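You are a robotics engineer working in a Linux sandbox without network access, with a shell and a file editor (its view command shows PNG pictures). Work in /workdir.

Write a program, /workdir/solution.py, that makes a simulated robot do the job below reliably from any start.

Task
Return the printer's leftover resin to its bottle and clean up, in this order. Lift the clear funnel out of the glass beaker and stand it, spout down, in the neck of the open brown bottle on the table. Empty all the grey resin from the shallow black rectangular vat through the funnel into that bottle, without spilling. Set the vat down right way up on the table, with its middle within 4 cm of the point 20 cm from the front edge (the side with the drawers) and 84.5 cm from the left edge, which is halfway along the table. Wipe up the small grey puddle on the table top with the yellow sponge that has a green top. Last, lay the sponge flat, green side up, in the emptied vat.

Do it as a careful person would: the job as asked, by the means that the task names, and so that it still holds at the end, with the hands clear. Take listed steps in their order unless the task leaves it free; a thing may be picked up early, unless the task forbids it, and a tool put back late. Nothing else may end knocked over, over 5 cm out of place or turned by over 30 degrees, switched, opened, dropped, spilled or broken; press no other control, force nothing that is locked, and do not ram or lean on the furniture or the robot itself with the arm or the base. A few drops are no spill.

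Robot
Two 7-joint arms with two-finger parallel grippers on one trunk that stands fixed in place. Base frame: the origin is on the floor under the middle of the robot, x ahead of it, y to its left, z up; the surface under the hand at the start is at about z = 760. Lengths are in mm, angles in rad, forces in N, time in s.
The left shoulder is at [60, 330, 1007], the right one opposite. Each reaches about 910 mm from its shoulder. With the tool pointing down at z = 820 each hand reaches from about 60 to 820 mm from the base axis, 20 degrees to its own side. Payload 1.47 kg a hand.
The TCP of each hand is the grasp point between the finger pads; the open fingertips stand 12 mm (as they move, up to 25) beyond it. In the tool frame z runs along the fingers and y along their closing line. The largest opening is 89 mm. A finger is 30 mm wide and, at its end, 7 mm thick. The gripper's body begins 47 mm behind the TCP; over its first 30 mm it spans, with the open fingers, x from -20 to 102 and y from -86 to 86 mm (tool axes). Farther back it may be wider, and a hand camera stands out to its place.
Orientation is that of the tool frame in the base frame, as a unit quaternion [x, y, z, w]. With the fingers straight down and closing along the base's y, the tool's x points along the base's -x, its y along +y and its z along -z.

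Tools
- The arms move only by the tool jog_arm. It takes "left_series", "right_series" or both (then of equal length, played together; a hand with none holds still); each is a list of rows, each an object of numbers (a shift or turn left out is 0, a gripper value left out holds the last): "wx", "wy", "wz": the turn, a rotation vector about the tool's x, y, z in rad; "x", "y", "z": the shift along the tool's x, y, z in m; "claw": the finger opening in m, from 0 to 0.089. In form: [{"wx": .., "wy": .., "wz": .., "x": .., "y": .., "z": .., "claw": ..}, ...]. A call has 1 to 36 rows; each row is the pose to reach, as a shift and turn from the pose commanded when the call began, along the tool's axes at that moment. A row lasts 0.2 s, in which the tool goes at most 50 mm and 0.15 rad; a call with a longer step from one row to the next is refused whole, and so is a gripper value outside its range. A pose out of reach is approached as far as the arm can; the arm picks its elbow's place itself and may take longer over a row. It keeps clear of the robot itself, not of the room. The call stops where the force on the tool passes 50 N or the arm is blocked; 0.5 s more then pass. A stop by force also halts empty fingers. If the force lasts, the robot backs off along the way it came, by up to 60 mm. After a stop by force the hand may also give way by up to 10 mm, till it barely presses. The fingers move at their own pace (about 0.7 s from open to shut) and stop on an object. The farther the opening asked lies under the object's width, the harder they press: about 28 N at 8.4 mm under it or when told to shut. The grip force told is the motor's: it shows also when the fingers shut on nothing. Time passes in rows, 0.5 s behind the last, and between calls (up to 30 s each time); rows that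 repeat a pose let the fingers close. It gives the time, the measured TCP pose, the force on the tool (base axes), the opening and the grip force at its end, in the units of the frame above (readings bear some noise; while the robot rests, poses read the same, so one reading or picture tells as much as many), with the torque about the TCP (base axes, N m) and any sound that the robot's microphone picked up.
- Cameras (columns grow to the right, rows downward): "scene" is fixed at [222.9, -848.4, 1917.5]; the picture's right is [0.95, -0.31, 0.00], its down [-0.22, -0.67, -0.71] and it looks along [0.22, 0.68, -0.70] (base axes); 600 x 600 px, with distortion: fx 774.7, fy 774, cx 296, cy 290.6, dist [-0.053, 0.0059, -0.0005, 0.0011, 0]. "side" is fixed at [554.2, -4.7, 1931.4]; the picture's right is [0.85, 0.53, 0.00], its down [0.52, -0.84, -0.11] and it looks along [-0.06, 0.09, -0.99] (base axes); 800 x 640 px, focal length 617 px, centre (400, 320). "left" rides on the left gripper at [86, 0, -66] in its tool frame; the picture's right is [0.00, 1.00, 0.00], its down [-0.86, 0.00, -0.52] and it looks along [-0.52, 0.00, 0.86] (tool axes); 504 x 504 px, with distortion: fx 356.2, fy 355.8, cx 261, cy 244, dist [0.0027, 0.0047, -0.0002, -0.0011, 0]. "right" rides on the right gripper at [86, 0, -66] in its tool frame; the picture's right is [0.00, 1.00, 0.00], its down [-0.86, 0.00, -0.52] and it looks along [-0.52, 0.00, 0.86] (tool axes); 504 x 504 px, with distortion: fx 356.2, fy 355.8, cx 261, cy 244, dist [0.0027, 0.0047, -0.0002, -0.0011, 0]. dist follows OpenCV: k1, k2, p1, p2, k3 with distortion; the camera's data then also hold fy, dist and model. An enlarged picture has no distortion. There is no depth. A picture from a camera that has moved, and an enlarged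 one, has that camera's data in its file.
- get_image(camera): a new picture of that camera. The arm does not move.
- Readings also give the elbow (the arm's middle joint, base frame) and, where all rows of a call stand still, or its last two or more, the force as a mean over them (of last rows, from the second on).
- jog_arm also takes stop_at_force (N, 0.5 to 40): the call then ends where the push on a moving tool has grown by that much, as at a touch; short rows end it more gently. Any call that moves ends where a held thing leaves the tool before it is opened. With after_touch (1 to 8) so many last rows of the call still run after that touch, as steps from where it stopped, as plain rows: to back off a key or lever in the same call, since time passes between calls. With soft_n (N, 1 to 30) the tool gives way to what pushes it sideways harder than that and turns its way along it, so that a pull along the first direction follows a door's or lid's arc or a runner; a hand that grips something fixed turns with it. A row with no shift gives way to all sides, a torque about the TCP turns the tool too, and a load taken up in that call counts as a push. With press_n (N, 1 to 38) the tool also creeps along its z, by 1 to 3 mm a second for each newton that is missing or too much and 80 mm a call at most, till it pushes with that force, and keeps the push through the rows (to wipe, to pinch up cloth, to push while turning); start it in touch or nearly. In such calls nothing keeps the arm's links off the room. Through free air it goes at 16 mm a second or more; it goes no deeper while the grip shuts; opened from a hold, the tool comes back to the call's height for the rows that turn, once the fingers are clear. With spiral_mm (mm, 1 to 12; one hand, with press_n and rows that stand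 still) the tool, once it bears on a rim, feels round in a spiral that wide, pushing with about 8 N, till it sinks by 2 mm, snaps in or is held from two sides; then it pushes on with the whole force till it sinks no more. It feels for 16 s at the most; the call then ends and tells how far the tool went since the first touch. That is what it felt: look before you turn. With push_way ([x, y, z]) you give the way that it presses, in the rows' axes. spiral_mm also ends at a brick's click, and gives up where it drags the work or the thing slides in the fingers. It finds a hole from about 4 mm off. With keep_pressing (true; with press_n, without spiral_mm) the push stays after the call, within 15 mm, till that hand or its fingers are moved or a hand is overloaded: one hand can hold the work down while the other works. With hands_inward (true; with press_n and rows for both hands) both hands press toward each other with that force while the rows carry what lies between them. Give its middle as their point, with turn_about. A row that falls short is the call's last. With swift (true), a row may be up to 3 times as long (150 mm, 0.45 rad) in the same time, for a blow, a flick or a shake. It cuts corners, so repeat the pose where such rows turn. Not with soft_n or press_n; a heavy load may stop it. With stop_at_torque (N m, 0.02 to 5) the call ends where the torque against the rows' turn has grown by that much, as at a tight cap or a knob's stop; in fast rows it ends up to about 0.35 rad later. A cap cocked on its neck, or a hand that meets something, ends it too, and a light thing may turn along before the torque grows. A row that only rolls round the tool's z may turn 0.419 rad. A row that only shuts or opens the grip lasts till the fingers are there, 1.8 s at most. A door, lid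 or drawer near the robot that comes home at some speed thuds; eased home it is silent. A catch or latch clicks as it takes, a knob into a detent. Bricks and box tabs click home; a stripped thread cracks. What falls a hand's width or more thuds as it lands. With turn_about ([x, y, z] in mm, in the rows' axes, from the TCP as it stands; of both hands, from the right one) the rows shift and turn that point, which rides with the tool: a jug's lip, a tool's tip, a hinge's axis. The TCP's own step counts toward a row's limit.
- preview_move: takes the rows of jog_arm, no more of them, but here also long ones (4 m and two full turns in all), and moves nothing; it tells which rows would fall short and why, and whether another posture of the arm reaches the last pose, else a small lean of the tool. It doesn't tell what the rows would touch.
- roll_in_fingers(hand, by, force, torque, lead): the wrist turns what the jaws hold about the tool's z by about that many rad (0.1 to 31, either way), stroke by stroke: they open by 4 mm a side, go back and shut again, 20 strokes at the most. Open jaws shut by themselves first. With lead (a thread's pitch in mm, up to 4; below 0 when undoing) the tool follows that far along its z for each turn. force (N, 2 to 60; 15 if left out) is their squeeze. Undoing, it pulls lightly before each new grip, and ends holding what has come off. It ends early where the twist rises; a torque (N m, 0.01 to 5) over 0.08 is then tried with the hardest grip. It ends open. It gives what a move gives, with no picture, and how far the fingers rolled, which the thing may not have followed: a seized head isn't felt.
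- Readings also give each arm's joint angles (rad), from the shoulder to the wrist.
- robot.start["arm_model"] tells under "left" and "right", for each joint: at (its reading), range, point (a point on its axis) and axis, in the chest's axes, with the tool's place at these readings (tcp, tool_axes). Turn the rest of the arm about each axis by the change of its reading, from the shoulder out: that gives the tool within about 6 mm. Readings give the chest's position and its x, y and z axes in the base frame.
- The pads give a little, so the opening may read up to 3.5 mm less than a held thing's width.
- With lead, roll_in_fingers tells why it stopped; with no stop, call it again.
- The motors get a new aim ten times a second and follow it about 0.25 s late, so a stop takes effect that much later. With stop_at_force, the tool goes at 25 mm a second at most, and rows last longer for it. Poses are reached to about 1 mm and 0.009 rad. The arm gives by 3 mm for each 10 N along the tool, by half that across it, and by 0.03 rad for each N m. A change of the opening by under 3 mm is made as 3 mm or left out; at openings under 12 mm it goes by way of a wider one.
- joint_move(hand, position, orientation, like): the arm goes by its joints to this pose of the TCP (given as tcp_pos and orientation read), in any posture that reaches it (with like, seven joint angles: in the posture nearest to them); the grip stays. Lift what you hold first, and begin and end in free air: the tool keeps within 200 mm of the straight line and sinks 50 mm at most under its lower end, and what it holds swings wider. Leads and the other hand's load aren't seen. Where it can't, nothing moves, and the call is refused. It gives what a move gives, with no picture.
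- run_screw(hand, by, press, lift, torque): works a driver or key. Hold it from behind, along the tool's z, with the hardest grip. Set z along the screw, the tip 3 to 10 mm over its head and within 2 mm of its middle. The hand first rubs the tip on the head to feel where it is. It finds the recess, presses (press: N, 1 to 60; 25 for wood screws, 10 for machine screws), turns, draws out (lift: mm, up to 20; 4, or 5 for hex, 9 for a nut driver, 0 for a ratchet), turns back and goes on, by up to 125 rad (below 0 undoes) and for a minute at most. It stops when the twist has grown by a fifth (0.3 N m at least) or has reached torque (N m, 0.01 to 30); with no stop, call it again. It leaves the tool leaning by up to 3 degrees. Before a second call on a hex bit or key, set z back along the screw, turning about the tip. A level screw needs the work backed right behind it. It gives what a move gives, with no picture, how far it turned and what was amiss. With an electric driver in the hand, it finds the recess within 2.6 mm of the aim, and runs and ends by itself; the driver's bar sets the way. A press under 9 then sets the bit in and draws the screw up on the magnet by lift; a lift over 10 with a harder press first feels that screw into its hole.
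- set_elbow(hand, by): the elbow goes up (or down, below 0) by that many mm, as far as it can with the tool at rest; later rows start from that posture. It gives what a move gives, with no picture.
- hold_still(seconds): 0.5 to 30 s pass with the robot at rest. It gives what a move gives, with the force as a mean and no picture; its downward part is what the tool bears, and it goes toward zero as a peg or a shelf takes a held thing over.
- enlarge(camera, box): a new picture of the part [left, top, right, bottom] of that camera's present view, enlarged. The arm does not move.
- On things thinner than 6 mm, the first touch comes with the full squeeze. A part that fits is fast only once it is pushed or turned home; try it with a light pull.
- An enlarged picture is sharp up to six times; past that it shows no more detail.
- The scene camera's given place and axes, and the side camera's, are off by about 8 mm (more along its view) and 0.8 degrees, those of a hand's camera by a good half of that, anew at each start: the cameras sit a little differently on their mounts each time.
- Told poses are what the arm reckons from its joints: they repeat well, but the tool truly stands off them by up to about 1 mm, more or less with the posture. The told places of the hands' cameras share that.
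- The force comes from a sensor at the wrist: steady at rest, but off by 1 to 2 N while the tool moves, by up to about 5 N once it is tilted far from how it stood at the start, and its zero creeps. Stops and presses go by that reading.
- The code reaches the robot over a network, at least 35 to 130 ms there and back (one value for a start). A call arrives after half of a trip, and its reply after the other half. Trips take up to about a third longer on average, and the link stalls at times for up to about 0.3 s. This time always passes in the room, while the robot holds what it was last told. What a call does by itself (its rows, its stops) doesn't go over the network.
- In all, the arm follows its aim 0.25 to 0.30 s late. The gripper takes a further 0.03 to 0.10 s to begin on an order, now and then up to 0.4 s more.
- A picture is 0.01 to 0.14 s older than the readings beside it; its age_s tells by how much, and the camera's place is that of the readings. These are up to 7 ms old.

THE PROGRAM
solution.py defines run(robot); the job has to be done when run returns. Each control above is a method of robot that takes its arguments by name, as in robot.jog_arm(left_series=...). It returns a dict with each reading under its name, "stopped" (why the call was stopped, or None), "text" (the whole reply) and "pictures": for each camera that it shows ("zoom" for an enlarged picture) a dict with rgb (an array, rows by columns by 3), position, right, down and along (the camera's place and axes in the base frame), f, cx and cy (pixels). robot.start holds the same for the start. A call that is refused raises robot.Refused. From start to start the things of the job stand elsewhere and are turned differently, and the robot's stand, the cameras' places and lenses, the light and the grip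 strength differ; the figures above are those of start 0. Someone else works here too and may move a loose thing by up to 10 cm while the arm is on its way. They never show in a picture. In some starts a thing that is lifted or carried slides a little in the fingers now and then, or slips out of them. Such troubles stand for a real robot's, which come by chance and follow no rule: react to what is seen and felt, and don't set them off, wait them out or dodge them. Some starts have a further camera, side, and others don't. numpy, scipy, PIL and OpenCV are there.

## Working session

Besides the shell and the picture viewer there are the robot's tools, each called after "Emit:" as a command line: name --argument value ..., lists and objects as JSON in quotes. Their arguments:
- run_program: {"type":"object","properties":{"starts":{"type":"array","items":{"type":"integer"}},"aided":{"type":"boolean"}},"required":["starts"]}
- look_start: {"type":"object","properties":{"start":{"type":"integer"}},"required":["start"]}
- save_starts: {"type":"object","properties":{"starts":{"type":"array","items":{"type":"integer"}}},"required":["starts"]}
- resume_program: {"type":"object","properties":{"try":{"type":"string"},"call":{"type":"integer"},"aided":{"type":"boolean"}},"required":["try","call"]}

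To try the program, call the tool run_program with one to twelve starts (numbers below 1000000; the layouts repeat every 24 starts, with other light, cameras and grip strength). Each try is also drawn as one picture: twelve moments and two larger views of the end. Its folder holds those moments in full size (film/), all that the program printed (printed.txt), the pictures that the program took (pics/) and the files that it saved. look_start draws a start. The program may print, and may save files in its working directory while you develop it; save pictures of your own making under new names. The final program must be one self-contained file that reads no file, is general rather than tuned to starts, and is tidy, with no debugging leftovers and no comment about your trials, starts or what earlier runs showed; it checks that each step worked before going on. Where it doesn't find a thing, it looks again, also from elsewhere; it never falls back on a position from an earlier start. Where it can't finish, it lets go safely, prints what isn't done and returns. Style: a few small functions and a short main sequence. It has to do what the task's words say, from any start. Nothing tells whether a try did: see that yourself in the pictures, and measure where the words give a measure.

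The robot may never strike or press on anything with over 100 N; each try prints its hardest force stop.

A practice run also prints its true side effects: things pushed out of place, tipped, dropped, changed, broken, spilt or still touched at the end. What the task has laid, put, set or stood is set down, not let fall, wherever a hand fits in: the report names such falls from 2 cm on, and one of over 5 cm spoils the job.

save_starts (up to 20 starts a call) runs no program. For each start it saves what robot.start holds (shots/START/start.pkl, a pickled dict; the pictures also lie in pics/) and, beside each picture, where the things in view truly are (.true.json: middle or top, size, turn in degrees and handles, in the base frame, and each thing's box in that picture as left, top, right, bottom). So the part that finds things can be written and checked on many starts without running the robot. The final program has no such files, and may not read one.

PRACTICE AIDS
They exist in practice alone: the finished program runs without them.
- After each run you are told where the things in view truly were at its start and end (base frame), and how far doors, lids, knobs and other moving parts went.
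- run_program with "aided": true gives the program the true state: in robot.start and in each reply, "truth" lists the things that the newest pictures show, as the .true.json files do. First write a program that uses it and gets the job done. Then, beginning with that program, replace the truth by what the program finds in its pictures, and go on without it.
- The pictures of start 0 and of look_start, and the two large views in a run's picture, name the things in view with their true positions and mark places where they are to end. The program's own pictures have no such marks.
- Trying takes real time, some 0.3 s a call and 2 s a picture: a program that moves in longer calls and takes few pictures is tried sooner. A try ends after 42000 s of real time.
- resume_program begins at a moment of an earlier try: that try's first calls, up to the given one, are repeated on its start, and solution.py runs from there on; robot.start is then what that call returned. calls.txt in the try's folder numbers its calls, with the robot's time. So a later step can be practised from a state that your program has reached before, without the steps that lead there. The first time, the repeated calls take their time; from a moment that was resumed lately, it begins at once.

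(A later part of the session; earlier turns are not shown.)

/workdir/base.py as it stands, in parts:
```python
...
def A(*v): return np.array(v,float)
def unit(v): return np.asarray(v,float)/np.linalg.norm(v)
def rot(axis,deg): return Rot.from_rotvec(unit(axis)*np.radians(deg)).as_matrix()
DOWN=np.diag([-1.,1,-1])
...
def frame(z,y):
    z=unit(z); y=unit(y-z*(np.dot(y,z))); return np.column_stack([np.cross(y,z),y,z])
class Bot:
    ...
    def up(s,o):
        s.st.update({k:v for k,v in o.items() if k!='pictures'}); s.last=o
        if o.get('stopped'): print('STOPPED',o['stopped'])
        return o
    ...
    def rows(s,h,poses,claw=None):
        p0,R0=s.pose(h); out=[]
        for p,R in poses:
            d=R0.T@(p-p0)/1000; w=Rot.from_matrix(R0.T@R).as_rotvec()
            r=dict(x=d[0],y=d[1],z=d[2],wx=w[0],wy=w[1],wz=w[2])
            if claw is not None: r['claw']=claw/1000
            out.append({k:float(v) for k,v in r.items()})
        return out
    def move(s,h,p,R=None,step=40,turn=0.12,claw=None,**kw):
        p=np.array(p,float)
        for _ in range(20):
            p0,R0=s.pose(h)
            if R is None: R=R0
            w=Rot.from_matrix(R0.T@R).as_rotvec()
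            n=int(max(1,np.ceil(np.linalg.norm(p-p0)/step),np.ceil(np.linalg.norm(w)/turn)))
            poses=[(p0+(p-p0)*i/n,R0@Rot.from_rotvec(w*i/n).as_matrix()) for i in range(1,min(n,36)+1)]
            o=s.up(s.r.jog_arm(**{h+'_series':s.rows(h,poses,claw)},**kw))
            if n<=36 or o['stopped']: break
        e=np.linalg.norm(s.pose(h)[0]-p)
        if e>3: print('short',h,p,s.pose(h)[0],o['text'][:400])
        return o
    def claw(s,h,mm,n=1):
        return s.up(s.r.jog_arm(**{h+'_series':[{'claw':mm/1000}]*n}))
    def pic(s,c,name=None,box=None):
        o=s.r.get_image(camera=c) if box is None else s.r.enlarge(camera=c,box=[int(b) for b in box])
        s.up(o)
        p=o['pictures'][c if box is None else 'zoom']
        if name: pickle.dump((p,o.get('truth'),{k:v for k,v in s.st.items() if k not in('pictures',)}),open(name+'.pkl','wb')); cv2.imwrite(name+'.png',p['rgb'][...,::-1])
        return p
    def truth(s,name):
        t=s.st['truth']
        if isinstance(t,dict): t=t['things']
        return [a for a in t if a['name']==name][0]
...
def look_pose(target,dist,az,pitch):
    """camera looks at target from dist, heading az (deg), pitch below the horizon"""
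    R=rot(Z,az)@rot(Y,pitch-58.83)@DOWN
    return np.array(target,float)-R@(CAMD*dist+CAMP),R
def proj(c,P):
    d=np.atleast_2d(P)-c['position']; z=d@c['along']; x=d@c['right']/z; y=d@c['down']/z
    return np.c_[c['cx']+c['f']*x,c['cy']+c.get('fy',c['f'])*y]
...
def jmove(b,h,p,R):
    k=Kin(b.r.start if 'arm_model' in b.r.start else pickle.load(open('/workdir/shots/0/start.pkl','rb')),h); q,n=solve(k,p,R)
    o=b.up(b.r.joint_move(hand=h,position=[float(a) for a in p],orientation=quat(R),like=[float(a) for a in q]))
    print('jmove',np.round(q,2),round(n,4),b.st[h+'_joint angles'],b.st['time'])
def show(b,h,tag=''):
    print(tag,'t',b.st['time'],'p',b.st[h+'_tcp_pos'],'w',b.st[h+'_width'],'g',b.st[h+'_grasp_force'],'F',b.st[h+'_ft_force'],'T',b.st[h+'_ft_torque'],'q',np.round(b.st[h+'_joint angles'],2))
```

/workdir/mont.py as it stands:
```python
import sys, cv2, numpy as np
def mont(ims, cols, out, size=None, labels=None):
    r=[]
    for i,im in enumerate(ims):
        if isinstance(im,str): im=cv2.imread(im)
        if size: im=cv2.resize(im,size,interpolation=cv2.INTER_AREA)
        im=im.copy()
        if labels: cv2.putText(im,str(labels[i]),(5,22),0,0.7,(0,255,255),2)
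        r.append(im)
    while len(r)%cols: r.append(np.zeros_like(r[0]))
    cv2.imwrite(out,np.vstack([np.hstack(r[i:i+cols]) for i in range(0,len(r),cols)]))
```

Emit:
run_program --starts '[0]' --aided true

```text
start 0: the program ran to its end; ended at 58 s after 46 calls; force stops 0; side effects: sponge was laid on the spill, not wiped over it; picture: runs/005_start0/film.png
truly, at the start (base frame, mm): funnel middle [540.0, 245.0, 831.0], turned -90.0 degrees; resin vat middle [605.0, -210.0, 773.0], turned 143.0 degrees; grey resin bottle middle [723.0, 97.0, 844.0], turned 178.0 degrees; table top top [682.0, -137.0, 760.0], turned -90.0 degrees; sponge middle [381.0, 175.0, 776.0]; vat top [605.0, -210.0, 764.0], turned 143.0 degrees
truly, at the end (base frame, mm): funnel middle [722.0, 92.0, 933.0], turned -92.0 degrees; resin bottle top [722.0, 97.0, 764.0], turned 178.0 degrees; resin vat middle [605.0, -210.0, 773.0], turned 143.0 degrees; grey resin bottle middle [722.0, 97.0, 844.0], turned 178.0 degrees; table top top [682.0, -137.0, 760.0], turned -90.0 degrees; sponge middle [381.0, 175.0, 776.0]; vat top [605.0, -210.0, 764.0], turned 143.0 degrees; wash tub lid middle [615.0, -412.0, 852.0], turned -90.0 degrees; lab beaker middle [538.0, 252.0, 807.0], turned -90.0 degrees; spray trigger middle [721.0, -366.0, 924.0], turned to -0.0 degrees (shut 0.0, open 26.0); alcohol wash tub middle [615.0, -412.0, 802.0], turned -90.0 degrees
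truly, parts that move: middle table drawer slides from 0 (shut) to 330 (open) mm: 0 at the start, 0 to 0 on the way, 0 at the end; spray trigger turns from 0 (shut) to 26 (open) degrees: -0 at the start, -0 to -0 on the way, -0 at the end; left table drawer slides from 0 (shut) to 330 (open) mm: 0 at the start, 0 to 0 on the way, 0 at the end; easel back leg turns from 0 (shut) to 34 (open) degrees: -0 at the start, -0 to -0 on the way, -0 at the end; right vat clamp turns from 0 (shut) to 90 (open) degrees: 0 at the start, 0 to 0 on the way, 0 at the end; printer power switch slides from 0 (shut) to 9 (open) mm: -0 at the start, -0 to -0 on the way, -0 at the end; printer print button slides from 0 (shut) to 2 (open) mm: -0 at the start, -0 to -0 on the way, -0 at the end; printer clean button slides from 0 (shut) to 2 (open) mm: -0 at the start, -0 to -0 on the way, -0 at the end
2.409]
left_elbow: [49.1, 350.2, 1304.0]
right_tcp_pos: [399.9, -199.8, 784.2]
right_orientation: [0.001, 1.0, 0.001, 0.0]
right_ft_force
w0 t 26.2 p [399.9, -199.8, 784.2] w 0.0 g 22.9 F [-0.2, 0.0, 0.4] T [-0.01, 0.0, 0.01] q [ 0.55  0.03 -0.18  2.63  0.01  0.48 -2.78]
taken
[[ 0.33155446  0.82514779  0.45738689]
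 [ 0.94343608 -0.28998406 -0.16074079]
 [ 0.          0.48480962 -0.87461971]]
jmove [ 0.09 -0.5   0.03  2.75  0.31  0.41  1.09] 0.0 [0.065, -0.496, 0.051, 2.745, 0.326, 0.415, 1.082] 34.2
at t 38.0 p [497.2, 264.8, 881.3] w 29.9 g 0.1 F [-0.1, -0.2, 0.0] T [0.02, -0.01, 0.01] q [ 0.22 -0.16 -0.03  2.69  0.52  0.13  0.92]
grip t 39.2 p [496.8, 264.9, 882.3] w 5.2 g 26.8 F [0.6, -0.3, 2.2] T [-0.01, -0.15, 0.0] q [ 0.23 -0.17 -0.03  2.7   0.54  0.12  0.91]
lift t 42.0 p [496.8, 264.6, 980.1] w 5.2 g 27.1 F [-0.3, -0.2, -0.2] T [0.01, -0.04, 0.0] q [ 0.05 -0.4   0.08  2.58  0.28  0.48  1.14]
{'name': 'funnel', 'centre': [536.0, 246.0, 928.0], 'size': [97.0, 88.0, 86.0], 'yaw': -90.0, 'tilt': 3, 'foot_top_z': [882.0, 973.0]}
over t 46.6 p [680.6, 113.0, 1043.0] w 5.2 g 26.4 F [-0.4, 0.0, 0.2] T [0.0, -0.02, 0.0] q [ 0.1   0.26  0.26  1.7  -0.11  0.68  1.64]
{'name': 'funnel', 'centre': [721.0, 95.0, 990.0], 'size': [97.0, 88.0, 86.0], 'yaw': -90.0, 'tilt': 3, 'foot_top_z': [945.0, 1035.0]}
STOPPED stopped in row 12 (left hand): the force on the tool changed by as much as was asked; the commanded pose now lies on the row's line, as far along as the tool got
short left [679.71658947 112.21121366 969.99695766] [680.2 111.6 985.6] time: 51.5
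left_tcp_pos: [680.2, 111.6, 985.6]
left_orientation: [0.79, 0.56, 0.142, 0.206]
left_ft_force: [0.8, -0.3, 1.0]
left_ft_torque: [-0.01, -0.08, -0.01]
left_width: 5.2
left_grasp_force: 26.3
left_joint angles: [0.108, 0.309, 0.251, 1.799, -0.126, 0.538, 1.655]
left_elbow: [194.9, 302.1, 1270.9]
right_tcp_pos: [351.0, -300.6, 1099.3]
right_orientation: [0.0, 1.0, -0.001, -0.002]
right_ft_
in t 51.5 p [680.2, 111.6, 985.6] w 5.2 g 26.3 F [0.8, -0.3, 1.0] T [-0.01, -0.08, -0.01] q [ 0.11  0.31  0.25  1.8  -0.13  0.54  1.66]
{'name': 'funnel', 'centre': [720.0, 93.0, 933.0], 'size': [97.0, 88.0, 86.0], 'yaw': -90.0, 'tilt': 3, 'foot_top_z': [888.0, 979.0]}
{'name': 'funnel', 'centre': [722.0, 92.0, 933.0], 'size': [97.0, 88.0, 86.0], 'yaw': -92.0, 'tilt': 3, 'foot_top_z': [887.0, 979.0]}
{'name': 'funnel', 'centre': [722.0, 92.0, 933.0], 'size': [97.0, 88.0, 86.0], 'yaw': -92.0, 'tilt': 3, 'foot_top_z': [887.0, 979.0]}
```

```bash
cd /workdir; grep -E "^w[0-9]" runs/005_start0/printed.txt; python3 -c "
from mont import *
mont([f'runs/005_start0/{n}.png' for n in 'pre grip lift over in out fing89 fing0'.split()],4,'v/a.png')"
sed -i "s/if e>3: print('short',h,p,s.pose(h)\[0\],o\['text'\]\[:400\])/if e>3 and not o['stopped']: print('short',h,np.round(p),s.pose(h)[0],[l for l in o['text'].split(chr(10)) if 'reach' in l])/" base.py
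```

```text
w89 t 7.7 p [400.4, -200.3, 772.3] w 88.7 g 0.1 F [0.1, 0.0, 0.8] T [0.02, 0.03, 0.01] q [ 0.57  0.07 -0.2   2.63  0.03  0.44 -2.8 ]
w60 t 12.7 p [400.0, -199.6, 781.3] w 60.0 g 0.1 F [0.1, 0.0, 0.0] T [-0.01, 0.01, 0.0] q [ 0.56  0.04 -0.2   2.63  0.02  0.47 -2.79]
w30 t 17.4 p [400.2, -199.9, 785.0] w 29.9 g 0.1 F [-0.1, 0.2, 0.0] T [-0.04, -0.01, 0.0] q [ 0.56  0.03 -0.19  2.63  0.01  0.48 -2.78]
w14 t 21.7 p [399.6, -199.1, 785.4] w 13.9 g 0.0 F [-0.1, 0.0, 0.3] T [-0.02, 0.02, 0.01] q [ 0.56  0.03 -0.19  2.63  0.02  0.49 -2.79]
w0 t 26.2 p [399.9, -199.8, 784.2] w 0.0 g 22.9 F [-0.2, 0.0, 0.4] T [-0.01, 0.0, 0.01] q [ 0.55  0.03 -0.18  2.63  0.01  0.48 -2.78]
```

View /workdir/v/a.png

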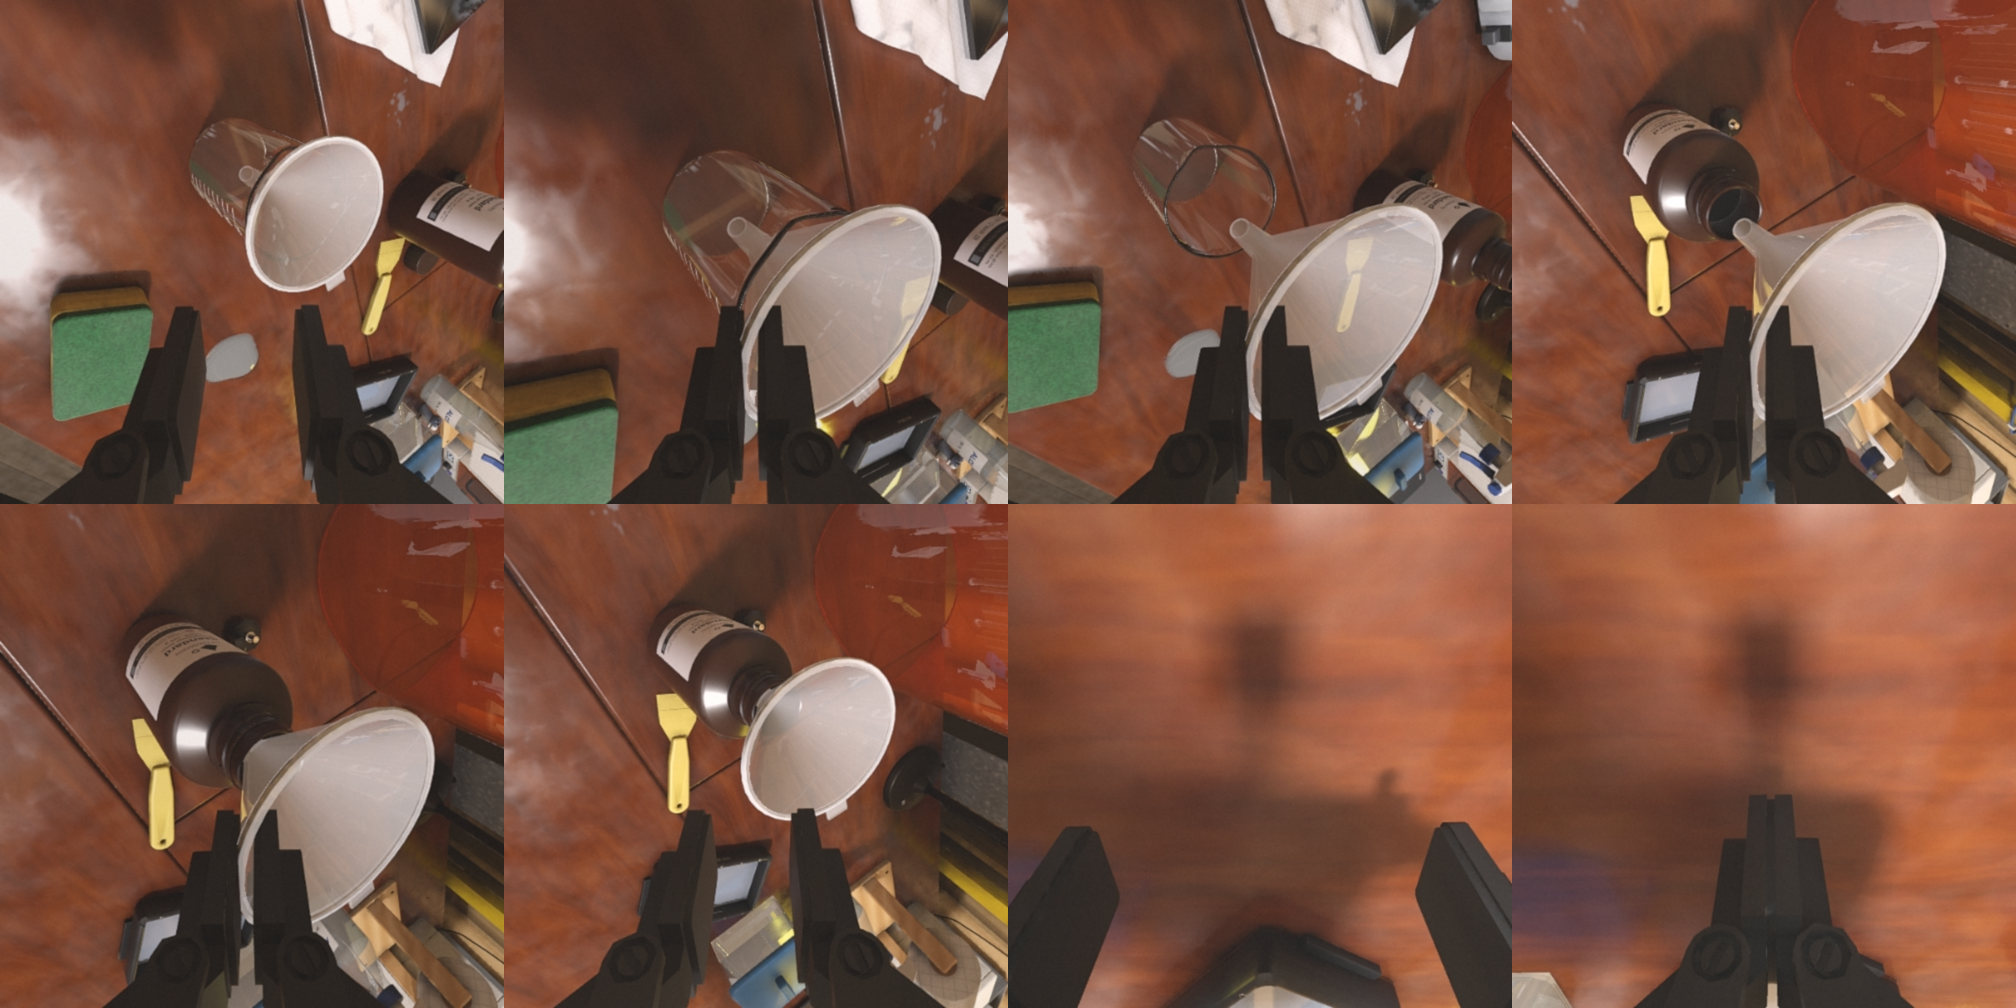

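```bash
cd /workdir; cat >> base.py <<'E'
def path(b,h,poses,**kw):
    for i in range(0,len(poses),36):
        o=b.up(b.r.jog_arm(**{h+'_series':b.rows(h,poses[i:i+36])},**kw))
        l=[l for l in o['text'].split('\n') if 'reach' in l]
        if l: print(l)
        if o['stopped']: break
    return o
def tv(b):
    try: t=b.truth('resin vat'); return t['centre'],t['yaw'],t['tilt'],t['foot_top_z']
    except Exception as e: return None
E
cat > p3.py <<'E'
def run(robot):
    b=Bot(robot); h='right'
    c=A(605,-210,760); Rv=rot(Z,-37)
    ph=np.radians(45); t=A(np.sin(ph),0,-np.cos(ph))
    Rg=frame(t,-Y)
    tip=A(0,-51,8+15*np.sin(ph)); G=tip-t*24.5
    R=Rv@Rg; g=c+Rv@G
    jmove(b,h,g+Z*80,R)
    b.claw(h,30); b.pic(h,'pre')
    b.move(h,g,R,step=10); show(b,h,'at')
    b.claw(h,0); show(b,h,'grip'); b.pic(h,'grip')
    b.move(h,g+Z*40,R,step=3); b.up(robot.hold_still(seconds=1)); show(b,h,'lift'); b.pic(h,'lift'); print(tv(b))
    L=A(75,47,26.5); be=np.radians(60); d=A(np.cos(be),np.sin(be),0); ax=np.cross(Z,d)
    F=A(722,97,977)
    sh=A(60,-330,0); hd=np.arctan2(F[1]-sh[1],F[0]-sh[0])
    def pose(th):
        T=rot(ax,th); W=T@(G-247*t-L)
        Rw=rot(Z,np.degrees(hd-np.arctan2(-W[1],-W[0])))@T
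        lip=F+Z*(12+27*np.cos(np.radians(min(th,90))))-8*unit((Rw@T.T@d)*A(1,1,0))
        return lip+Rw@(G-L),Rw@Rg
    b.move(h,A(450,-130,1060),R,step=10,turn=.03); show(b,h,'up')
    b.move(h,*pose(0),step=10,turn=.03); show(b,h,'over'); b.pic(h,'p0'); b.pic('scene','s0'); print(tv(b))
    th=0
    for th1 in (15,22,30,40,55,70,85,100):
        path(b,h,[pose(a) for a in np.linspace(th,th1,13)[1:]]); th=th1
        b.pic(h,f'p{th}'); b.pic('scene',f's{th}'); b.up(robot.hold_still(seconds=2)); show(b,h,f'th{th}');  print(tv(b))
    path(b,h,[pose(a) for a in np.linspace(th,0,30)[1:]])
    b.pic(h,'pend')
    print(b.last.get('truth'))
E
cat base.py p3.py > solution.py
```

```text
(no output)
```

Emit:
resume_program --try "005_start0" --call 46 --aided true

```text
start 0: the program ran to its end; ended at 142 s after 47 calls; force stops 0; side effects: vat is still touched; sponge was laid on the spill, not wiped over it; picture: runs/006_start0/film.png
truly, at the start (base frame, mm): funnel middle [540.0, 245.0, 831.0], turned -90.0 degrees; resin vat middle [605.0, -210.0, 773.0], turned 143.0 degrees; grey resin bottle middle [723.0, 97.0, 844.0], turned 178.0 degrees; table top top [682.0, -137.0, 760.0], turned -90.0 degrees; sponge middle [381.0, 175.0, 776.0]; vat top [605.0, -210.0, 764.0], turned 143.0 degrees
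truly, at the end (base frame, mm): funnel middle [722.0, 92.0, 933.0], turned -92.0 degrees; resin vat middle [656.0, 27.0, 1002.0], turned -168.0 degrees; grey resin bottle middle [722.0, 97.0, 844.0], turned 178.0 degrees; table top top [682.0, -137.0, 760.0], turned -90.0 degrees; sponge middle [381.0, 175.0, 776.0]; vat top [656.0, 27.0, 992.0], turned -168.0 degrees; plastic scraper middle [662.0, -5.0, 765.0], turned -117.0 degrees; resin bottle cap middle [729.0, 11.0, 771.0], turned -90.0 degrees; plate thumb screw middle [791.0, 89.0, 768.0], turned -90.0 degrees; spray trigger middle [721.0, -366.0, 924.0], turned to -0.0 degrees (shut 0.0, open 26.0); printer hood middle [988.0, 45.0, 891.0], turned -67.0 degrees; lab beaker middle [538.0, 252.0, 807.0], turned -90.0 degrees; right vat clamp middle [954.0, 214.0, 917.0], turned to 0.0 degrees (shut 0.0, open 90.0); middle table drawer middle [500.0, -137.0, 658.0], slid to 0.0 (shut 0.0, open 330.0); printer power switch middle [875.0, 221.0, 783.0], slid to -0.0 (shut 0.0, open 9.0); alcohol spray bottle middle [745.0, -380.0, 865.0], turned -30.0 degrees
truly, parts that move: middle table drawer slides from 0 (shut) to 330 (open) mm: 0 at the start, 0 to 0 on the way, 0 at the end; spray trigger turns from 0 (shut) to 26 (open) degrees: -0 at the start, -0 to -0 on the way, -0 at the end; left table drawer slides from 0 (shut) to 330 (open) mm: 0 at the start, 0 to 0 on the way, 0 at the end; easel back leg turns from 0 (shut) to 34 (open) degrees: -0 at the start, -0 to -0 on the way, -0 at the end; right vat clamp turns from 0 (shut) to 90 (open) degrees: 0 at the start, 0 to 0 on the way, 0 at the end; printer power switch slides from 0 (shut) to 9 (open) mm: -0 at the start, -0 to -0 on the way, -0 at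 the end; printer print button slides from 0 (shut) to 2 (open) mm: -0 at the start, -0 to -0 on the way, -0 at the end; printer clean button slides from 0 (shut) to 2 (open) mm: -0 at the start, -0 to -0 on the way, -0 at the end
, 54.0, 1069.0], -103.0, 100, [975.0, 1163.0])
[{'name': 'funnel', 'centre': [722.0, 92.0, 933.0], 'size': [97.0, 88.0, 86.0], 'yaw': -92.0, 'tilt': 3, 'foot_top_z': [888.0, 978.0]}, {'name': 'resin vat', 'centre': [656.0, 27.0, 1002.0], 'size': [181.0, 110.0, 27.0], 'yaw': -168.0, 'tilt': 0, 'foot_top_z': [988.0, 1016.0]}, {'name': 'grey resin bottle', 'centre': [722.0, 97.0, 844.0], 'size': [75.0, 75.0, 168.0], 'yaw': 178.0, 'tilt': 0, 'foot_top_z': [760.0, 928.0]}, {'name': 'table top', 'top': [682.0, -137.0, 760.0], 'size': [1667.0, 775.0], 'yaw': -90.0}, {'name': 'sponge', 'centre': [381.0, 175.0, 776.0], 'corners': [[431.0, 195.0, 763.0], [381.0, 229.0, 777.0], [331.0, 155.0, 789.0], [381.0, 121.0, 777.0]], 'top_z': 792.0}, {'name': 'vat', 'top': [656.0, 27.0, 992.0], 'size': [150.0, 94.0], 'yaw': -168.0}, {'name': 'plastic scraper', 'centre': [662.0, -5.0, 765.0], 'size': [142.0, 42.0, 10.0], 'yaw': -117.0, 'tilt': 0, 'foot_top_z': [760.0, 770.0]}, {'name': 'resin bottle cap', 'centre': [729.0, 11.0, 771.0], 'size': [43.0, 43.0, 22.0], 'yaw': -90.0, 'tilt': 0, 'foot_top_z': [760.0, 782.0]}, {'name': 'plate thumb screw', 'centre': [791.0, 89.0, 768.0], 'size': [27.0, 27.0, 15.0], 'yaw': -90.0, 'tilt': 180, 'foot_top_z': [760.0, 775.0]}, {'name': 'spray trigger', 'centre': [721.0, -366.0, 924.0], 'handles': [[718.0, -364.0, 911.0]], 'moves': 'turns', 'axis': [-0.5, -0.87, 0.0], 'pivot': [729.0, -370.0, 945.0], 'now': -0.0, 'shut_open': [0.0, 26.0]}, {'name': 'printer hood', 'centre': [988.0, 45.0, 891.0], 'size': [249.0, 197.0, 262.0], 'yaw':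 -67.0, 'tilt': 0, 'foot_top_z': [760.0, 1021.0]}, {'name': 'lab beaker', 'centre': [538.0, 252.0, 807.0], 'size': [75.0, 71.0, 95.0], 'yaw': -90.0, 'tilt': 0, 'foot_top_z': [760.0, 855.0]}, {'name': 'right vat clamp', 'centre': [954.0, 214.0, 917.0], 'handles': [[953.0, 214.0, 919.0]], 'moves': 'turns', 'axis': [0.0, 0.0, 1.0], 'pivot': [953.0, 214.0, 905.0], 'now': 0.0, 'shut_open': [0.0, 90.0]}, {'name': 'middle table drawer', 'centre': [500.0, -137.0, 658.0], 'handles': [[291.0, -137.0, 675.0]], 'moves': 'slides', 'axis': [-1.0, 0.0, 0.0], 'now': 0.0, 'shut_open': [0.0, 330.0]}, {'name': 'printer power switch', 'centre': [875.0, 221.0, 783.0], 'handles': [[871.0, 220.0, 783.0]], 'moves': 'slides', 'axis': [0.0, 0.0, 1.0], 'now': -0.0, 'shut_open': [0.0, 9.0]}, {'name': 'alcohol spray bottle', 'centre': [745.0, -380.0, 865.0], 'size': [92.0, 62.0, 210.0], 'yaw': -30.0, 'tilt': 0, 'foot_top_z': [760.0, 970.0]}]
```

```bash
cd /workdir; head -n -1 runs/006_start0/printed.txt | cut -c1-200; python3 -c "
from mont import *
mont([f'runs/006_start0/{n}.png' for n in 'grip lift p0 p15 p22 p30 p40 p55 p70 p85 p100 pend'.split()],4,'v/a.png',(420,420))
mont([cv2.imread(f'runs/006_start0/{n}.png')[100:340,280:520] for n in 's0 s15 s22 s30 s40 s55 s70 s100'.split()],4,'v/b.png',(360,360))"
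```

```text
jmove [ 0.36  0.12 -0.01  2.33 -1.32  0.66  2.08] 0.0 [0.349, 0.12, 0.003, 2.33, -1.311, 0.661, 2.077] 64.3
at t 67.9 p [561.2, -240.3, 796.3] w 29.9 g 0.1 F [0.2, -0.1, 0.3] T [0.04, 0.07, -0.03] q [ 0.36  0.33 -0.02  2.29 -1.55  0.64  2.37]
grip t 69.1 p [561.1, -240.3, 796.4] w 8.1 g 27.5 F [-0.2, -0.3, 0.2] T [-0.06, -0.15, -0.08] q [ 0.36  0.33 -0.02  2.29 -1.55  0.63  2.37]
lift t 74.3 p [560.5, -240.7, 835.0] w 8.1 g 27.9 F [0.3, 0.0, -3.9] T [-0.11, 0.23, -0.05] q [ 0.35  0.22 -0.01  2.32 -1.43  0.63  2.22]
([604.0, -210.0, 811.0], 143.0, 1, [797.0, 826.0])
up t 80.7 p [449.0, -129.6, 1059.9] w 8.1 g 28.2 F [0.5, -0.2, -4.2] T [-0.12, 0.24, -0.05] q [ 0.56 -0.27  0.24  2.23 -0.78  1.19  1.75]
over t 87.1 p [651.3, -27.5, 1025.1] w 8.1 g 27.5 F [0.0, 0.0, -4.0] T [-0.23, 0.04, -0.04] q [ 0.38  0.22  0.1   1.92 -0.73  0.3   0.88]
([658.0, 25.0, 1003.0], -168.0, 1, [989.0, 1017.0])
th15 t 93.3 p [671.2, -28.6, 1059.0] w 8.1 g 28.0 F [0.3, -0.1, -3.8] T [-0.2, 0.05, -0.02] q [ 0.33  0.29  0.21  1.67 -0.55  0.62  0.41]
([667.0, 17.0, 1022.0], -160.0, 16, [984.0, 1061.0])
th22 t 99.5 p [683.5, -26.4, 1072.2] w 8.1 g 28.0 F [0.2, -0.1, -3.8] T [-0.19, 0.02, -0.03] q [ 0.33  0.34  0.22  1.56 -0.56  0.71  0.25]
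([675.0, 14.0, 1031.0], -155.0, 23, [983.0, 1079.0])
th30 t 105.3 p [701.3, -21.9, 1085.3] w 8.1 g 28.3 F [0.0, -0.1, -3.6] T [-0.14, -0.02, -0.02] q [ 0.34  0.42  0.24  1.4  -0.58  0.82  0.03]
([688.0, 11.0, 1039.0], -149.0, 31, [979.0, 1098.0])
th40 t 111.3 p [723.3, -9.9, 1101.3] w 8.1 g 28.0 F [0.1, -0.2, -3.6] T [-0.07, -0.03, -0.02] q [ 0.33  0.5   0.27  1.26 -0.62  0.85 -0.25]
([705.0, 11.0, 1049.0], -139.0, 41, [979.0, 1120.0])
th55 t 117.3 p [748.1, 19.5, 1117.2] w 8.1 g 27.6 F [0.3, -0.3, -3.4] T [-0.01, 0.0, -0.01] q [ 0.29  0.58  0.34  1.18 -0.67  0.73 -0.71]
([733.0, 21.0, 1061.0], -121.0, 56, [977.0, 1145.0])
th70 t 123.3 p [745.7, 48.8, 1124.4] w 8.1 g 27.6 F [0.3, -0.2, -3.3] T [0.01, 0.06, -0.03] q [ 0.23  0.55  0.39  1.32 -0.78  0.44 -0.99]
([744.0, 38.0, 1067.0], -108.0, 71, [975.0, 1159.0])
th85 t 129.3 p [723.3, 64.5, 1122.8] w 8.1 g 28.2 F [0.1, -0.1, -3.2] T [-0.01, 0.11, -0.07] q [ 0.26  0.49  0.26  1.48 -1.05  0.08 -0.95]
([738.0, 49.0, 1068.0], -103.0, 85, [975.0, 1162.0])
th100 t 135.3 p [694.4, 69.0, 1116.5] w 8.1 g 28.2 F [0.4, -0.2, -3.0] T [-0.05, 0.18, -0.07] q [ 0.12  0.48  0.47  1.42 -2.56  0.06  0.27]
([725.0, 54.0, 1069.0], -103.0, 100, [975.0, 1163.0])
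```

View /workdir/v/a.png

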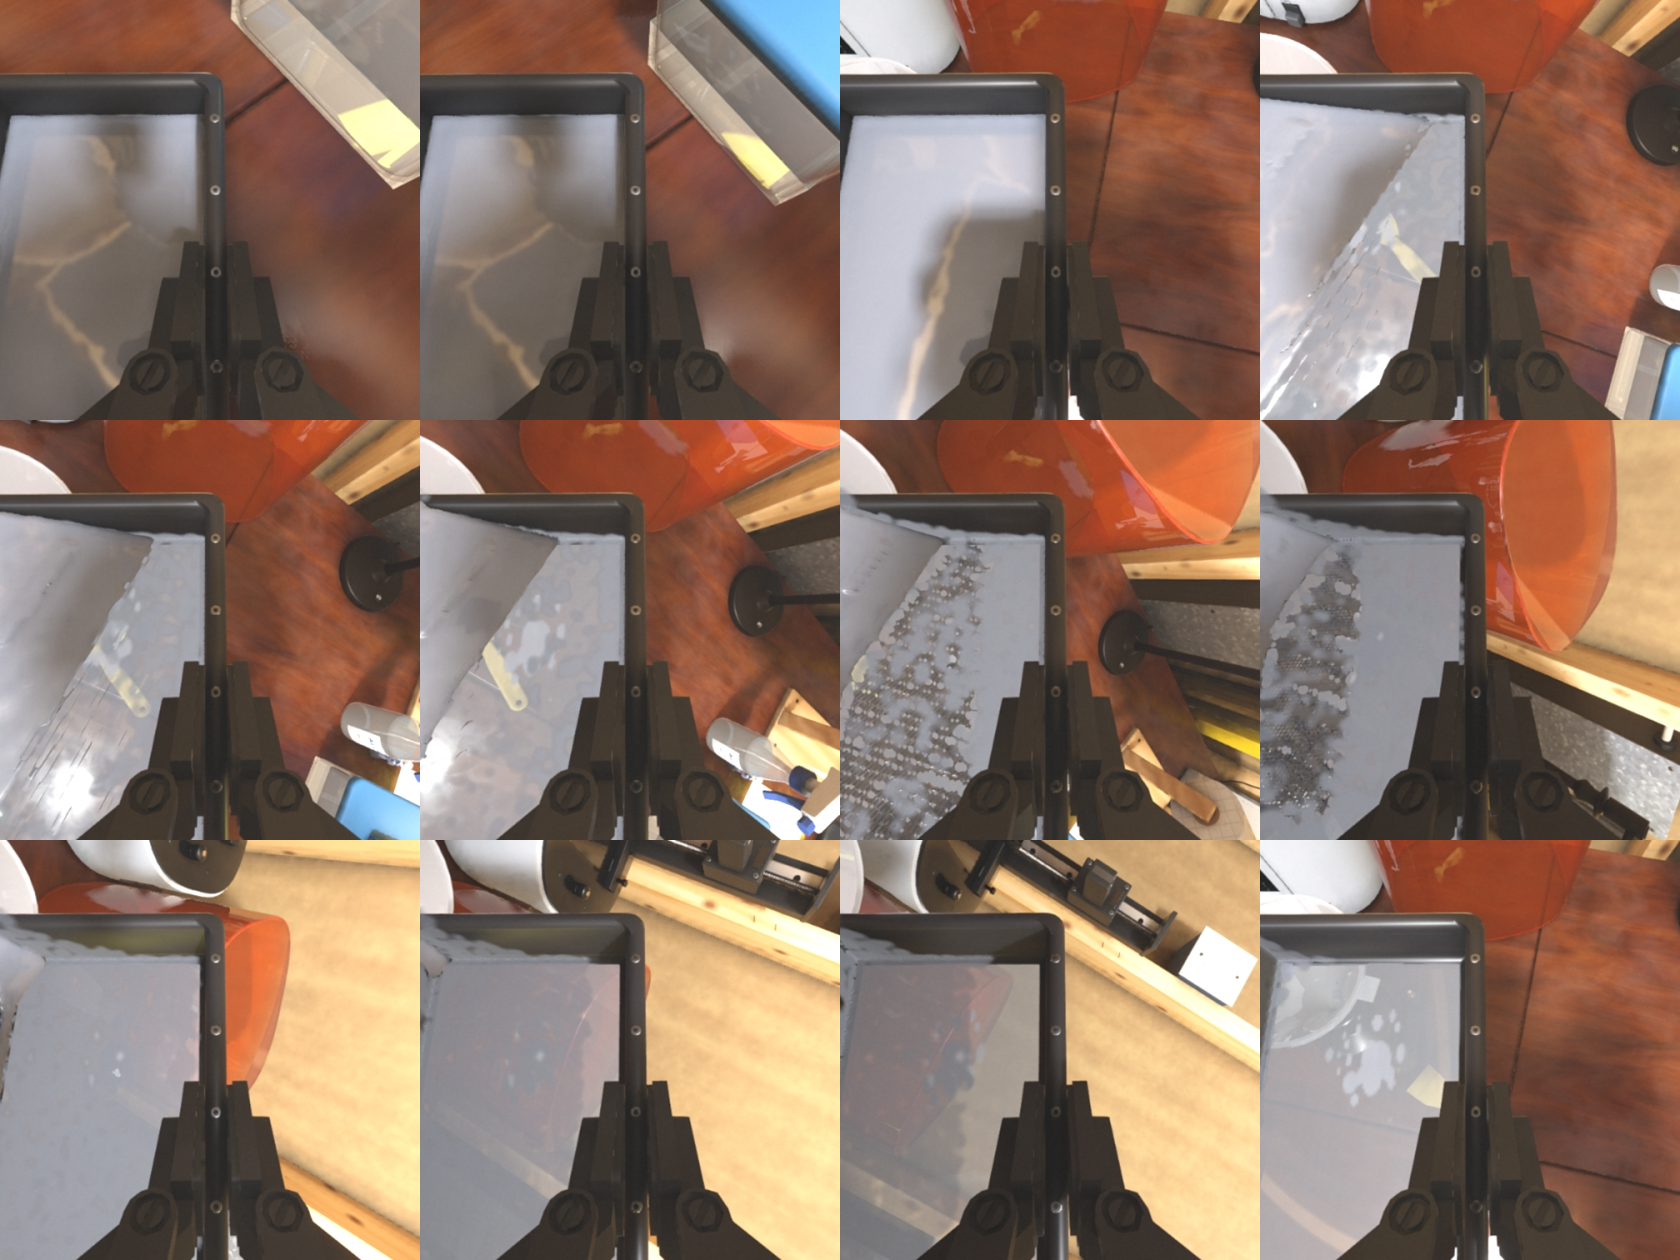

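```bash
cd /workdir; python3 - <<'E'
s=open('p3.py').read()
s=s.replace("    th=0\n","""    jmove(b,'left',*look_pose(F,300,-35,25))
    c0=b.pic('left'); u=proj(c0,F+Z*10)[0]; box=[u[0]-85,u[1]-85,u[0]+85,u[1]+85]
    th=0
""")
s=s.replace("b.pic(h,f'p{th}'); b.pic('scene',f's{th}');","b.pic('left',f'p{th}',box);")
s=s.replace("(15,22,30,40,55,70,85,100)","(15,22,30,40,55,70,85)")
s=s.replace("    print(b.last.get('truth'))\n","""    b.pic('left','lend',box)
    b.move('left',A(350,350,1100))
    R2=rot(Z,0)@Rg; g2=A(482,-137,760)+G
    b.move(h,g2+Z*230,R2,step=20,turn=.06)
    b.move(h,g2+Z*12,R2,step=20)
    b.move(h,g2-Z*8,R2,step=1,stop_at_force=5); show(b,h,'down')
    b.claw(h,30); b.move(h,g2+Z*100,R2,step=20); b.pic(h,'set'); print(tv(b))
    b.move(h,A(350,-330,1050),R2)
    h='left'
    co=np.array(b.truth('sponge')['corners']) if 0 else A([431.0, 195.0, 763.0], [381.0, 229.0, 777.0], [331.0, 155.0, 789.0], [381.0, 121.0, 777.0])
    s=co.mean(0); y=unit((co[1]-co[0])*A(1,1,0)); Rs=frame(-Z,-y)
    jmove(b,h,A(s[0],s[1],900),Rs); b.claw(h,89); b.pic(h,'sp')
""")
open('p4.py','w').write(s)
E
cat base.py p4.py > solution.py
```

```text
(no output)
```

Emit:
resume_program --try "005_start0" --call 46 --aided true

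```text
start 0: the program ran to its end; ended at 161 s after 50 calls; force stops 0; side effects: sponge was laid on the spill, not wiped over it; picture: runs/007_start0/film.png
truly, at the start (base frame, mm): funnel middle [540.0, 245.0, 831.0], turned -90.0 degrees; resin vat middle [605.0, -210.0, 773.0], turned 143.0 degrees; grey resin bottle middle [723.0, 97.0, 844.0], turned 178.0 degrees; table top top [682.0, -137.0, 760.0], turned -90.0 degrees; sponge middle [381.0, 175.0, 776.0]; vat top [605.0, -210.0, 764.0], turned 143.0 degrees
truly, at the end (base frame, mm): funnel middle [722.0, 92.0, 933.0], turned -92.0 degrees; resin vat middle [483.0, -138.0, 773.0], turned 180.0 degrees; grey resin bottle middle [722.0, 97.0, 844.0], turned 178.0 degrees; table top top [682.0, -137.0, 760.0], turned -90.0 degrees; sponge middle [381.0, 175.0, 776.0]; vat top [483.0, -138.0, 764.0], turned 180.0 degrees; lab beaker middle [538.0, 252.0, 807.0], turned -90.0 degrees; left table drawer middle [500.0, 366.0, 658.0], slid to 0.0 (shut 0.0, open 330.0); wash tub lid middle [615.0, -412.0, 852.0], turned -90.0 degrees; plastic scraper middle [662.0, -5.0, 765.0], turned -117.0 degrees; alcohol wash tub middle [615.0, -412.0, 802.0], turned -90.0 degrees; spray trigger middle [721.0, -366.0, 924.0], turned to -0.0 degrees (shut 0.0, open 26.0); resin bottle cap middle [729.0, 11.0, 771.0], turned -90.0 degrees; middle table drawer middle [500.0, -137.0, 658.0], slid to 0.0 (shut 0.0, open 330.0); crumpled paper towel middle [742.0, 359.0, 765.0], its own corners [[736.0, 428.0, 764.0], [683.0, 351.0, 760.0], [763.0, 215.0, 766.0], [786.0, 367.0, 760.0]], 82% lying open; build plate middle [769.0, 326.0, 804.0], turned -75.0 degrees
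truly, parts that move: spray trigger turns from 0 (shut) to 26 (open) degrees: -0 at the start, -0 to -0 on the way, -0 at the end; middle table drawer slides from 0 (shut) to 330 (open) mm: 0 at the start, 0 to 0 on the way, 0 at the end; lamp swing arm turns from 0 (shut) to 80 (open) degrees: 80 at the start, 80 to 80 on the way, 80 at the end; right vat clamp turns from 0 (shut) to 90 (open) degrees: 0 at the start, 0 to 0 on the way, 0 at the end; printer power switch slides from 0 (shut) to 9 (open) mm: -0 at the start, -0 to -0 on the way, -0 at the end; printer carriage slides from -88 (shut) to 55 (open) mm: -0 at the start, -0 to -0 on the way, -0 at the end; left table drawer slides from 0 (shut) to 330 (open) mm: 0 at the start, 0 to 0 on the way, 0 at the end
0.15, 0.23, -0.01] q [ 0.35  0.33 -0.01  2.29 -1.54  0.63  2.35]
lift t 74.3 p [560.4, -240.4, 835.9] w 8.1 g 28.4 F [0.3, 0.0, -3.7] T [-0.1, 0.24, -0.04] q [ 0.35  0.22 -0.    2.32 -1.43  0.64  2.22]
([605.0, -210.0, 813.0], 143.0, 1, [798.0, 827.0])
up t 80.7 p [448.7, -129.4, 1059.1] w 8.1 g 27.5 F [0.5, -0.2, -4.0] T [-0.1, 0.24, -0.04] q [ 0.56 -0.27  0.25  2.23 -0.78  1.19  1.76]
over t 87.1 p [651.6, -26.3, 1026.0] w 8.1 g 28.4 F [0.1, 0.1, -3.9] T [-0.24, 0.04, -0.04] q [ 0.37  0.22  0.11  1.91 -0.71  0.3   0.86]
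([658.0, 27.0, 1003.0], -168.0, 1, [988.0, 1018.0])
jmove [ 0.19 -0.16 -0.    2.06  0.35  0.72  2.52] 0.0 [0.168, -0.159, 0.021, 2.059, 0.363, 0.724, 2.51] 90.0
th15 t 96.7 p [670.3, -28.3, 1058.9] w 8.1 g 28.0 F [0.2, 0.0, -3.9] T [-0.22, 0.04, -0.03] q [ 0.33  0.28  0.2   1.68 -0.56  0.62  0.42]
([667.0, 18.0, 1023.0], -160.0, 16, [985.0, 1060.0])
th22 t 102.4 p [684.4, -26.8, 1071.5] w 8.1 g 27.4 F [0.1, -0.1, -3.9] T [-0.18, 0.01, -0.02] q [ 0.33  0.34  0.22  1.56 -0.56  0.72  0.25]
([676.0, 14.0, 1030.0], -156.0, 22, [983.0, 1077.0])
th30 t 108.2 p [699.9, -22.1, 1086.2] w 8.1 g 27.6 F [0.2, -0.1, -3.8] T [-0.14, 0.0, -0.02] q [ 0.34  0.41  0.24  1.42 -0.58  0.81  0.04]
([687.0, 11.0, 1040.0], -149.0, 31, [981.0, 1098.0])
th40 t 114.1 p [724.2, -9.5, 1100.8] w 8.1 g 27.6 F [0.1, -0.1, -3.5] T [-0.08, -0.03, -0.01] q [ 0.33  0.5   0.28  1.26 -0.61  0.84 -0.26]
([707.0, 12.0, 1049.0], -138.0, 40, [980.0, 1119.0])
th55 t 120.0 p [747.8, 20.2, 1117.6] w 8.1 g 27.4 F [0.2, -0.2, -3.3] T [-0.02, 0.01, -0.02] q [ 0.3   0.58  0.34  1.17 -0.68  0.74 -0.7 ]
([732.0, 22.0, 1061.0], -121.0, 55, [977.0, 1145.0])
th70 t 126.1 p [746.0, 48.5, 1124.6] w 8.1 g 27.8 F [0.3, -0.2, -3.3] T [0.01, 0.07, -0.03] q [ 0.22  0.55  0.39  1.32 -0.78  0.43 -0.99]
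([744.0, 38.0, 1067.0], -107.0, 70, [976.0, 1158.0])
th85 t 131.9 p [723.3, 64.0, 1122.6] w 8.1 g 28.0 F [0.3, -0.3, -3.2] T [0.0, 0.12, -0.04] q [ 0.26  0.49  0.26  1.48 -1.05  0.08 -0.96]
([738.0, 49.0, 1068.0], -102.0, 85, [974.0, 1161.0])
STOPPED stopped in row 16 (right hand): the force on the tool changed by as much as was asked; the commanded pose now lies on the row's line, as far along as the tool got
down t 150.9 p [465.1, -188.8, 796.4] w 8.1 g 27.7 F [0.0, 0.0, -2.4] T [-0.1, 0.06, 0.0] q [ 0.02  0.1   0.35  2.6  -2.38  0.42  2.67]
([483.0, -138.0, 773.0], 180.0, 0, [760.0, 787.0])
jmove [ 0.45 -0.29  0.    2.55  0.    0.89  1.42] 0.0 [0.428, -0.291, 0.021, 2.545, 0.012, 0.887, 1.412] 159.5
```

```bash
cd /workdir; ls . runs; python3 -c "
from mont import *
mont([f'runs/007_start0/{n}.png' for n in 'p15 p22 p30 p40 p55 p70 p85 lend set sp'.split()],5,'v/a.png',(390,390))"
```

```text
.:
base.py
dump.py
m1.py
mont.py
p1.py
p2.py
p3.py
p4.py
pics
runs
shots
solution.py
start0
tools.py
v

runs:
003_start0
004_start0
005_start0
006_start0
007_start0
```

View /workdir/v/a.png

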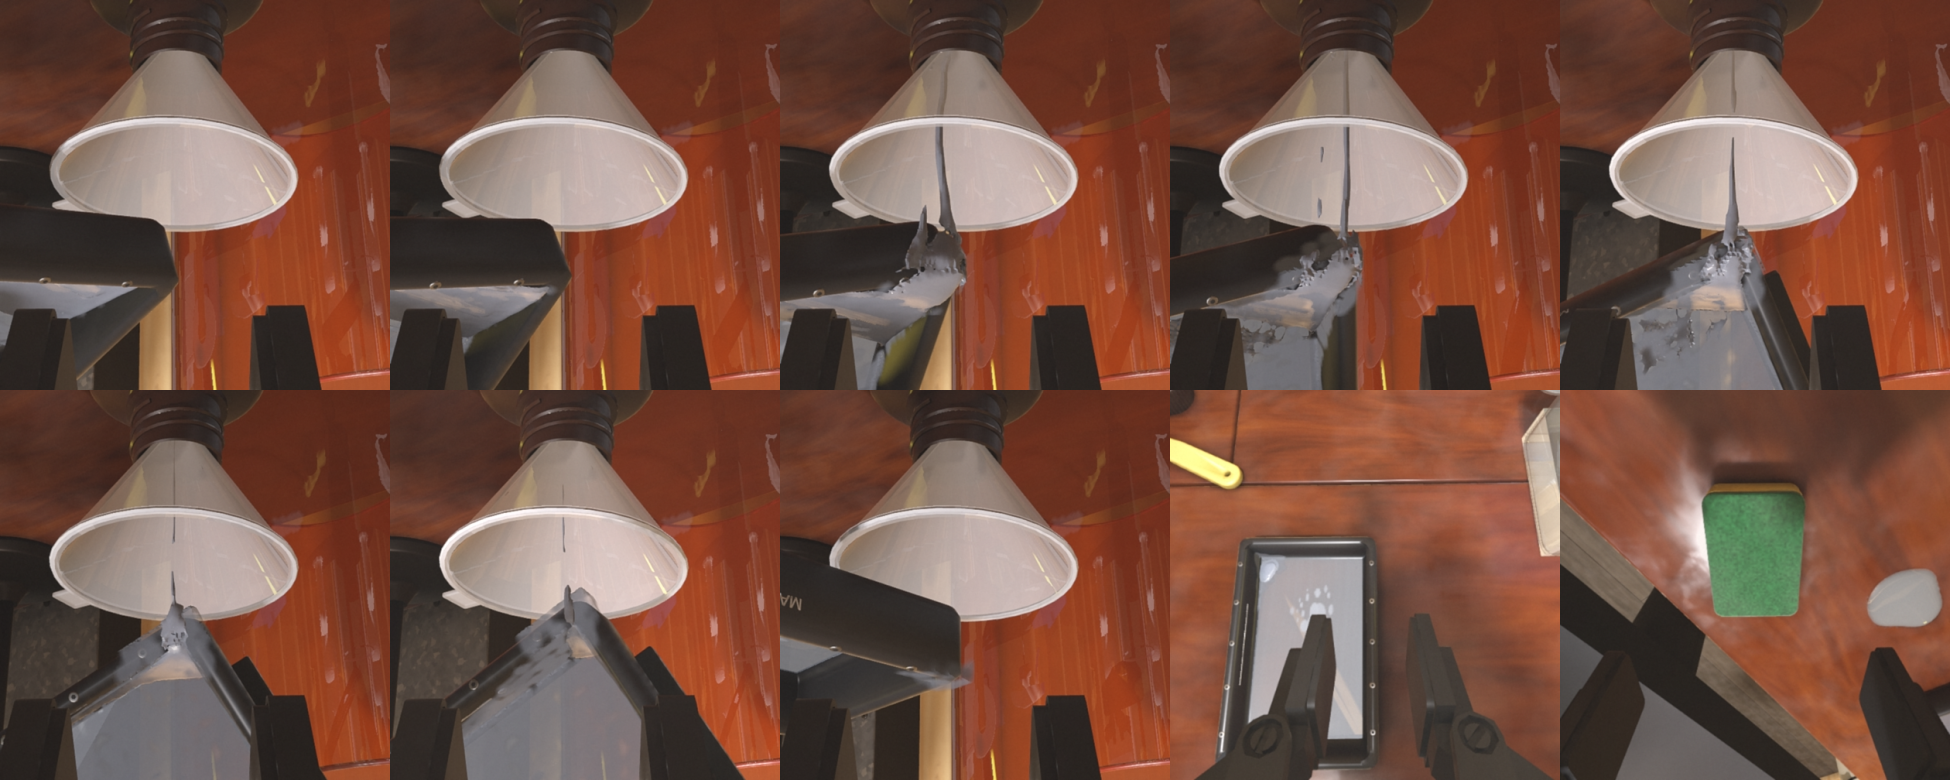

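```bash
cd /workdir; cat > p5.py <<'E'
def onz(c,u,v,z):
    d=c['along']+(u-c['cx'])/c['f']*c['right']+(v-c['cy'])/c['f']*c['down']; return c['position']+d*(z-c['position'][2])/d[2]
def run(robot):
    b=Bot(robot); h='left'
    p,Rs=b.pose(h)
    c=b.pic(h); k=504/390
    pud=onz(c,(1905-1560)*k,(598-390)*k,760); print(pud,onz(c,(1868-1560)*k,(598-390)*k,760),onz(c,(1941-1560)*k,(598-390)*k,760))
    s=A(381,175,0)
    b.move(h,s+Z*795,Rs); show(b,h,'at')
    b.claw(h,64); show(b,h,'64')
    for w in (58,54,50,46): b.claw(h,w); show(b,h,str(w))
    b.pic(h,'g')
    b.move(h,s+Z*860,Rs,step=15); b.pic(h,'l'); show(b,h,'lift'); print(b.truth('sponge'))
    jmove(b,'right',*look_pose(pud,330,40,50)); b.pic('right','w0')
    R=rot(Z,180)@DOWN
    q=pud*A(1,1,0)
    b.move(h,q+Z*860+Y*70,R); b.move(h,q+Z*803+Y*70,R)
    b.move(h,q+Z*780+Y*70,R,step=1,stop_at_force=4); show(b,h,'touch')
    z=b.pose(h)[0][2]
    for i in range(3):
        P=[(q+Z*z+Y*y,R) for y in np.linspace(70,-60,14)[1:]]
        path(b,h,P,press_n=6); show(b,h,'wiped'); b.pic('right',f'wa{i}')
        b.move(h,q+Z*860-Y*60,R); b.move(h,q+Z*860+Y*70,R); b.pic('right',f'wb{i}'); print(b.truth('sponge'))
        b.move(h,q+Z*(z+1)+Y*70,R)
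    b.move(h,q+Z*880+Y*70,R)
    b.move('right',A(300,-350,1100))
    v=A(483,-138,0)
    b.move(h,v+Z*880,R); b.pic(h,'v0'); b.move(h,v+Z*810,R)
    b.move(h,v+Z*785,R,step=1,stop_at_force=3); show(b,h,'laid')
    b.claw(h,70); b.move(h,v+Z*920,R); b.pic(h,'v1')
E
cat base.py p5.py > solution.py
```

```text
(no output)
```

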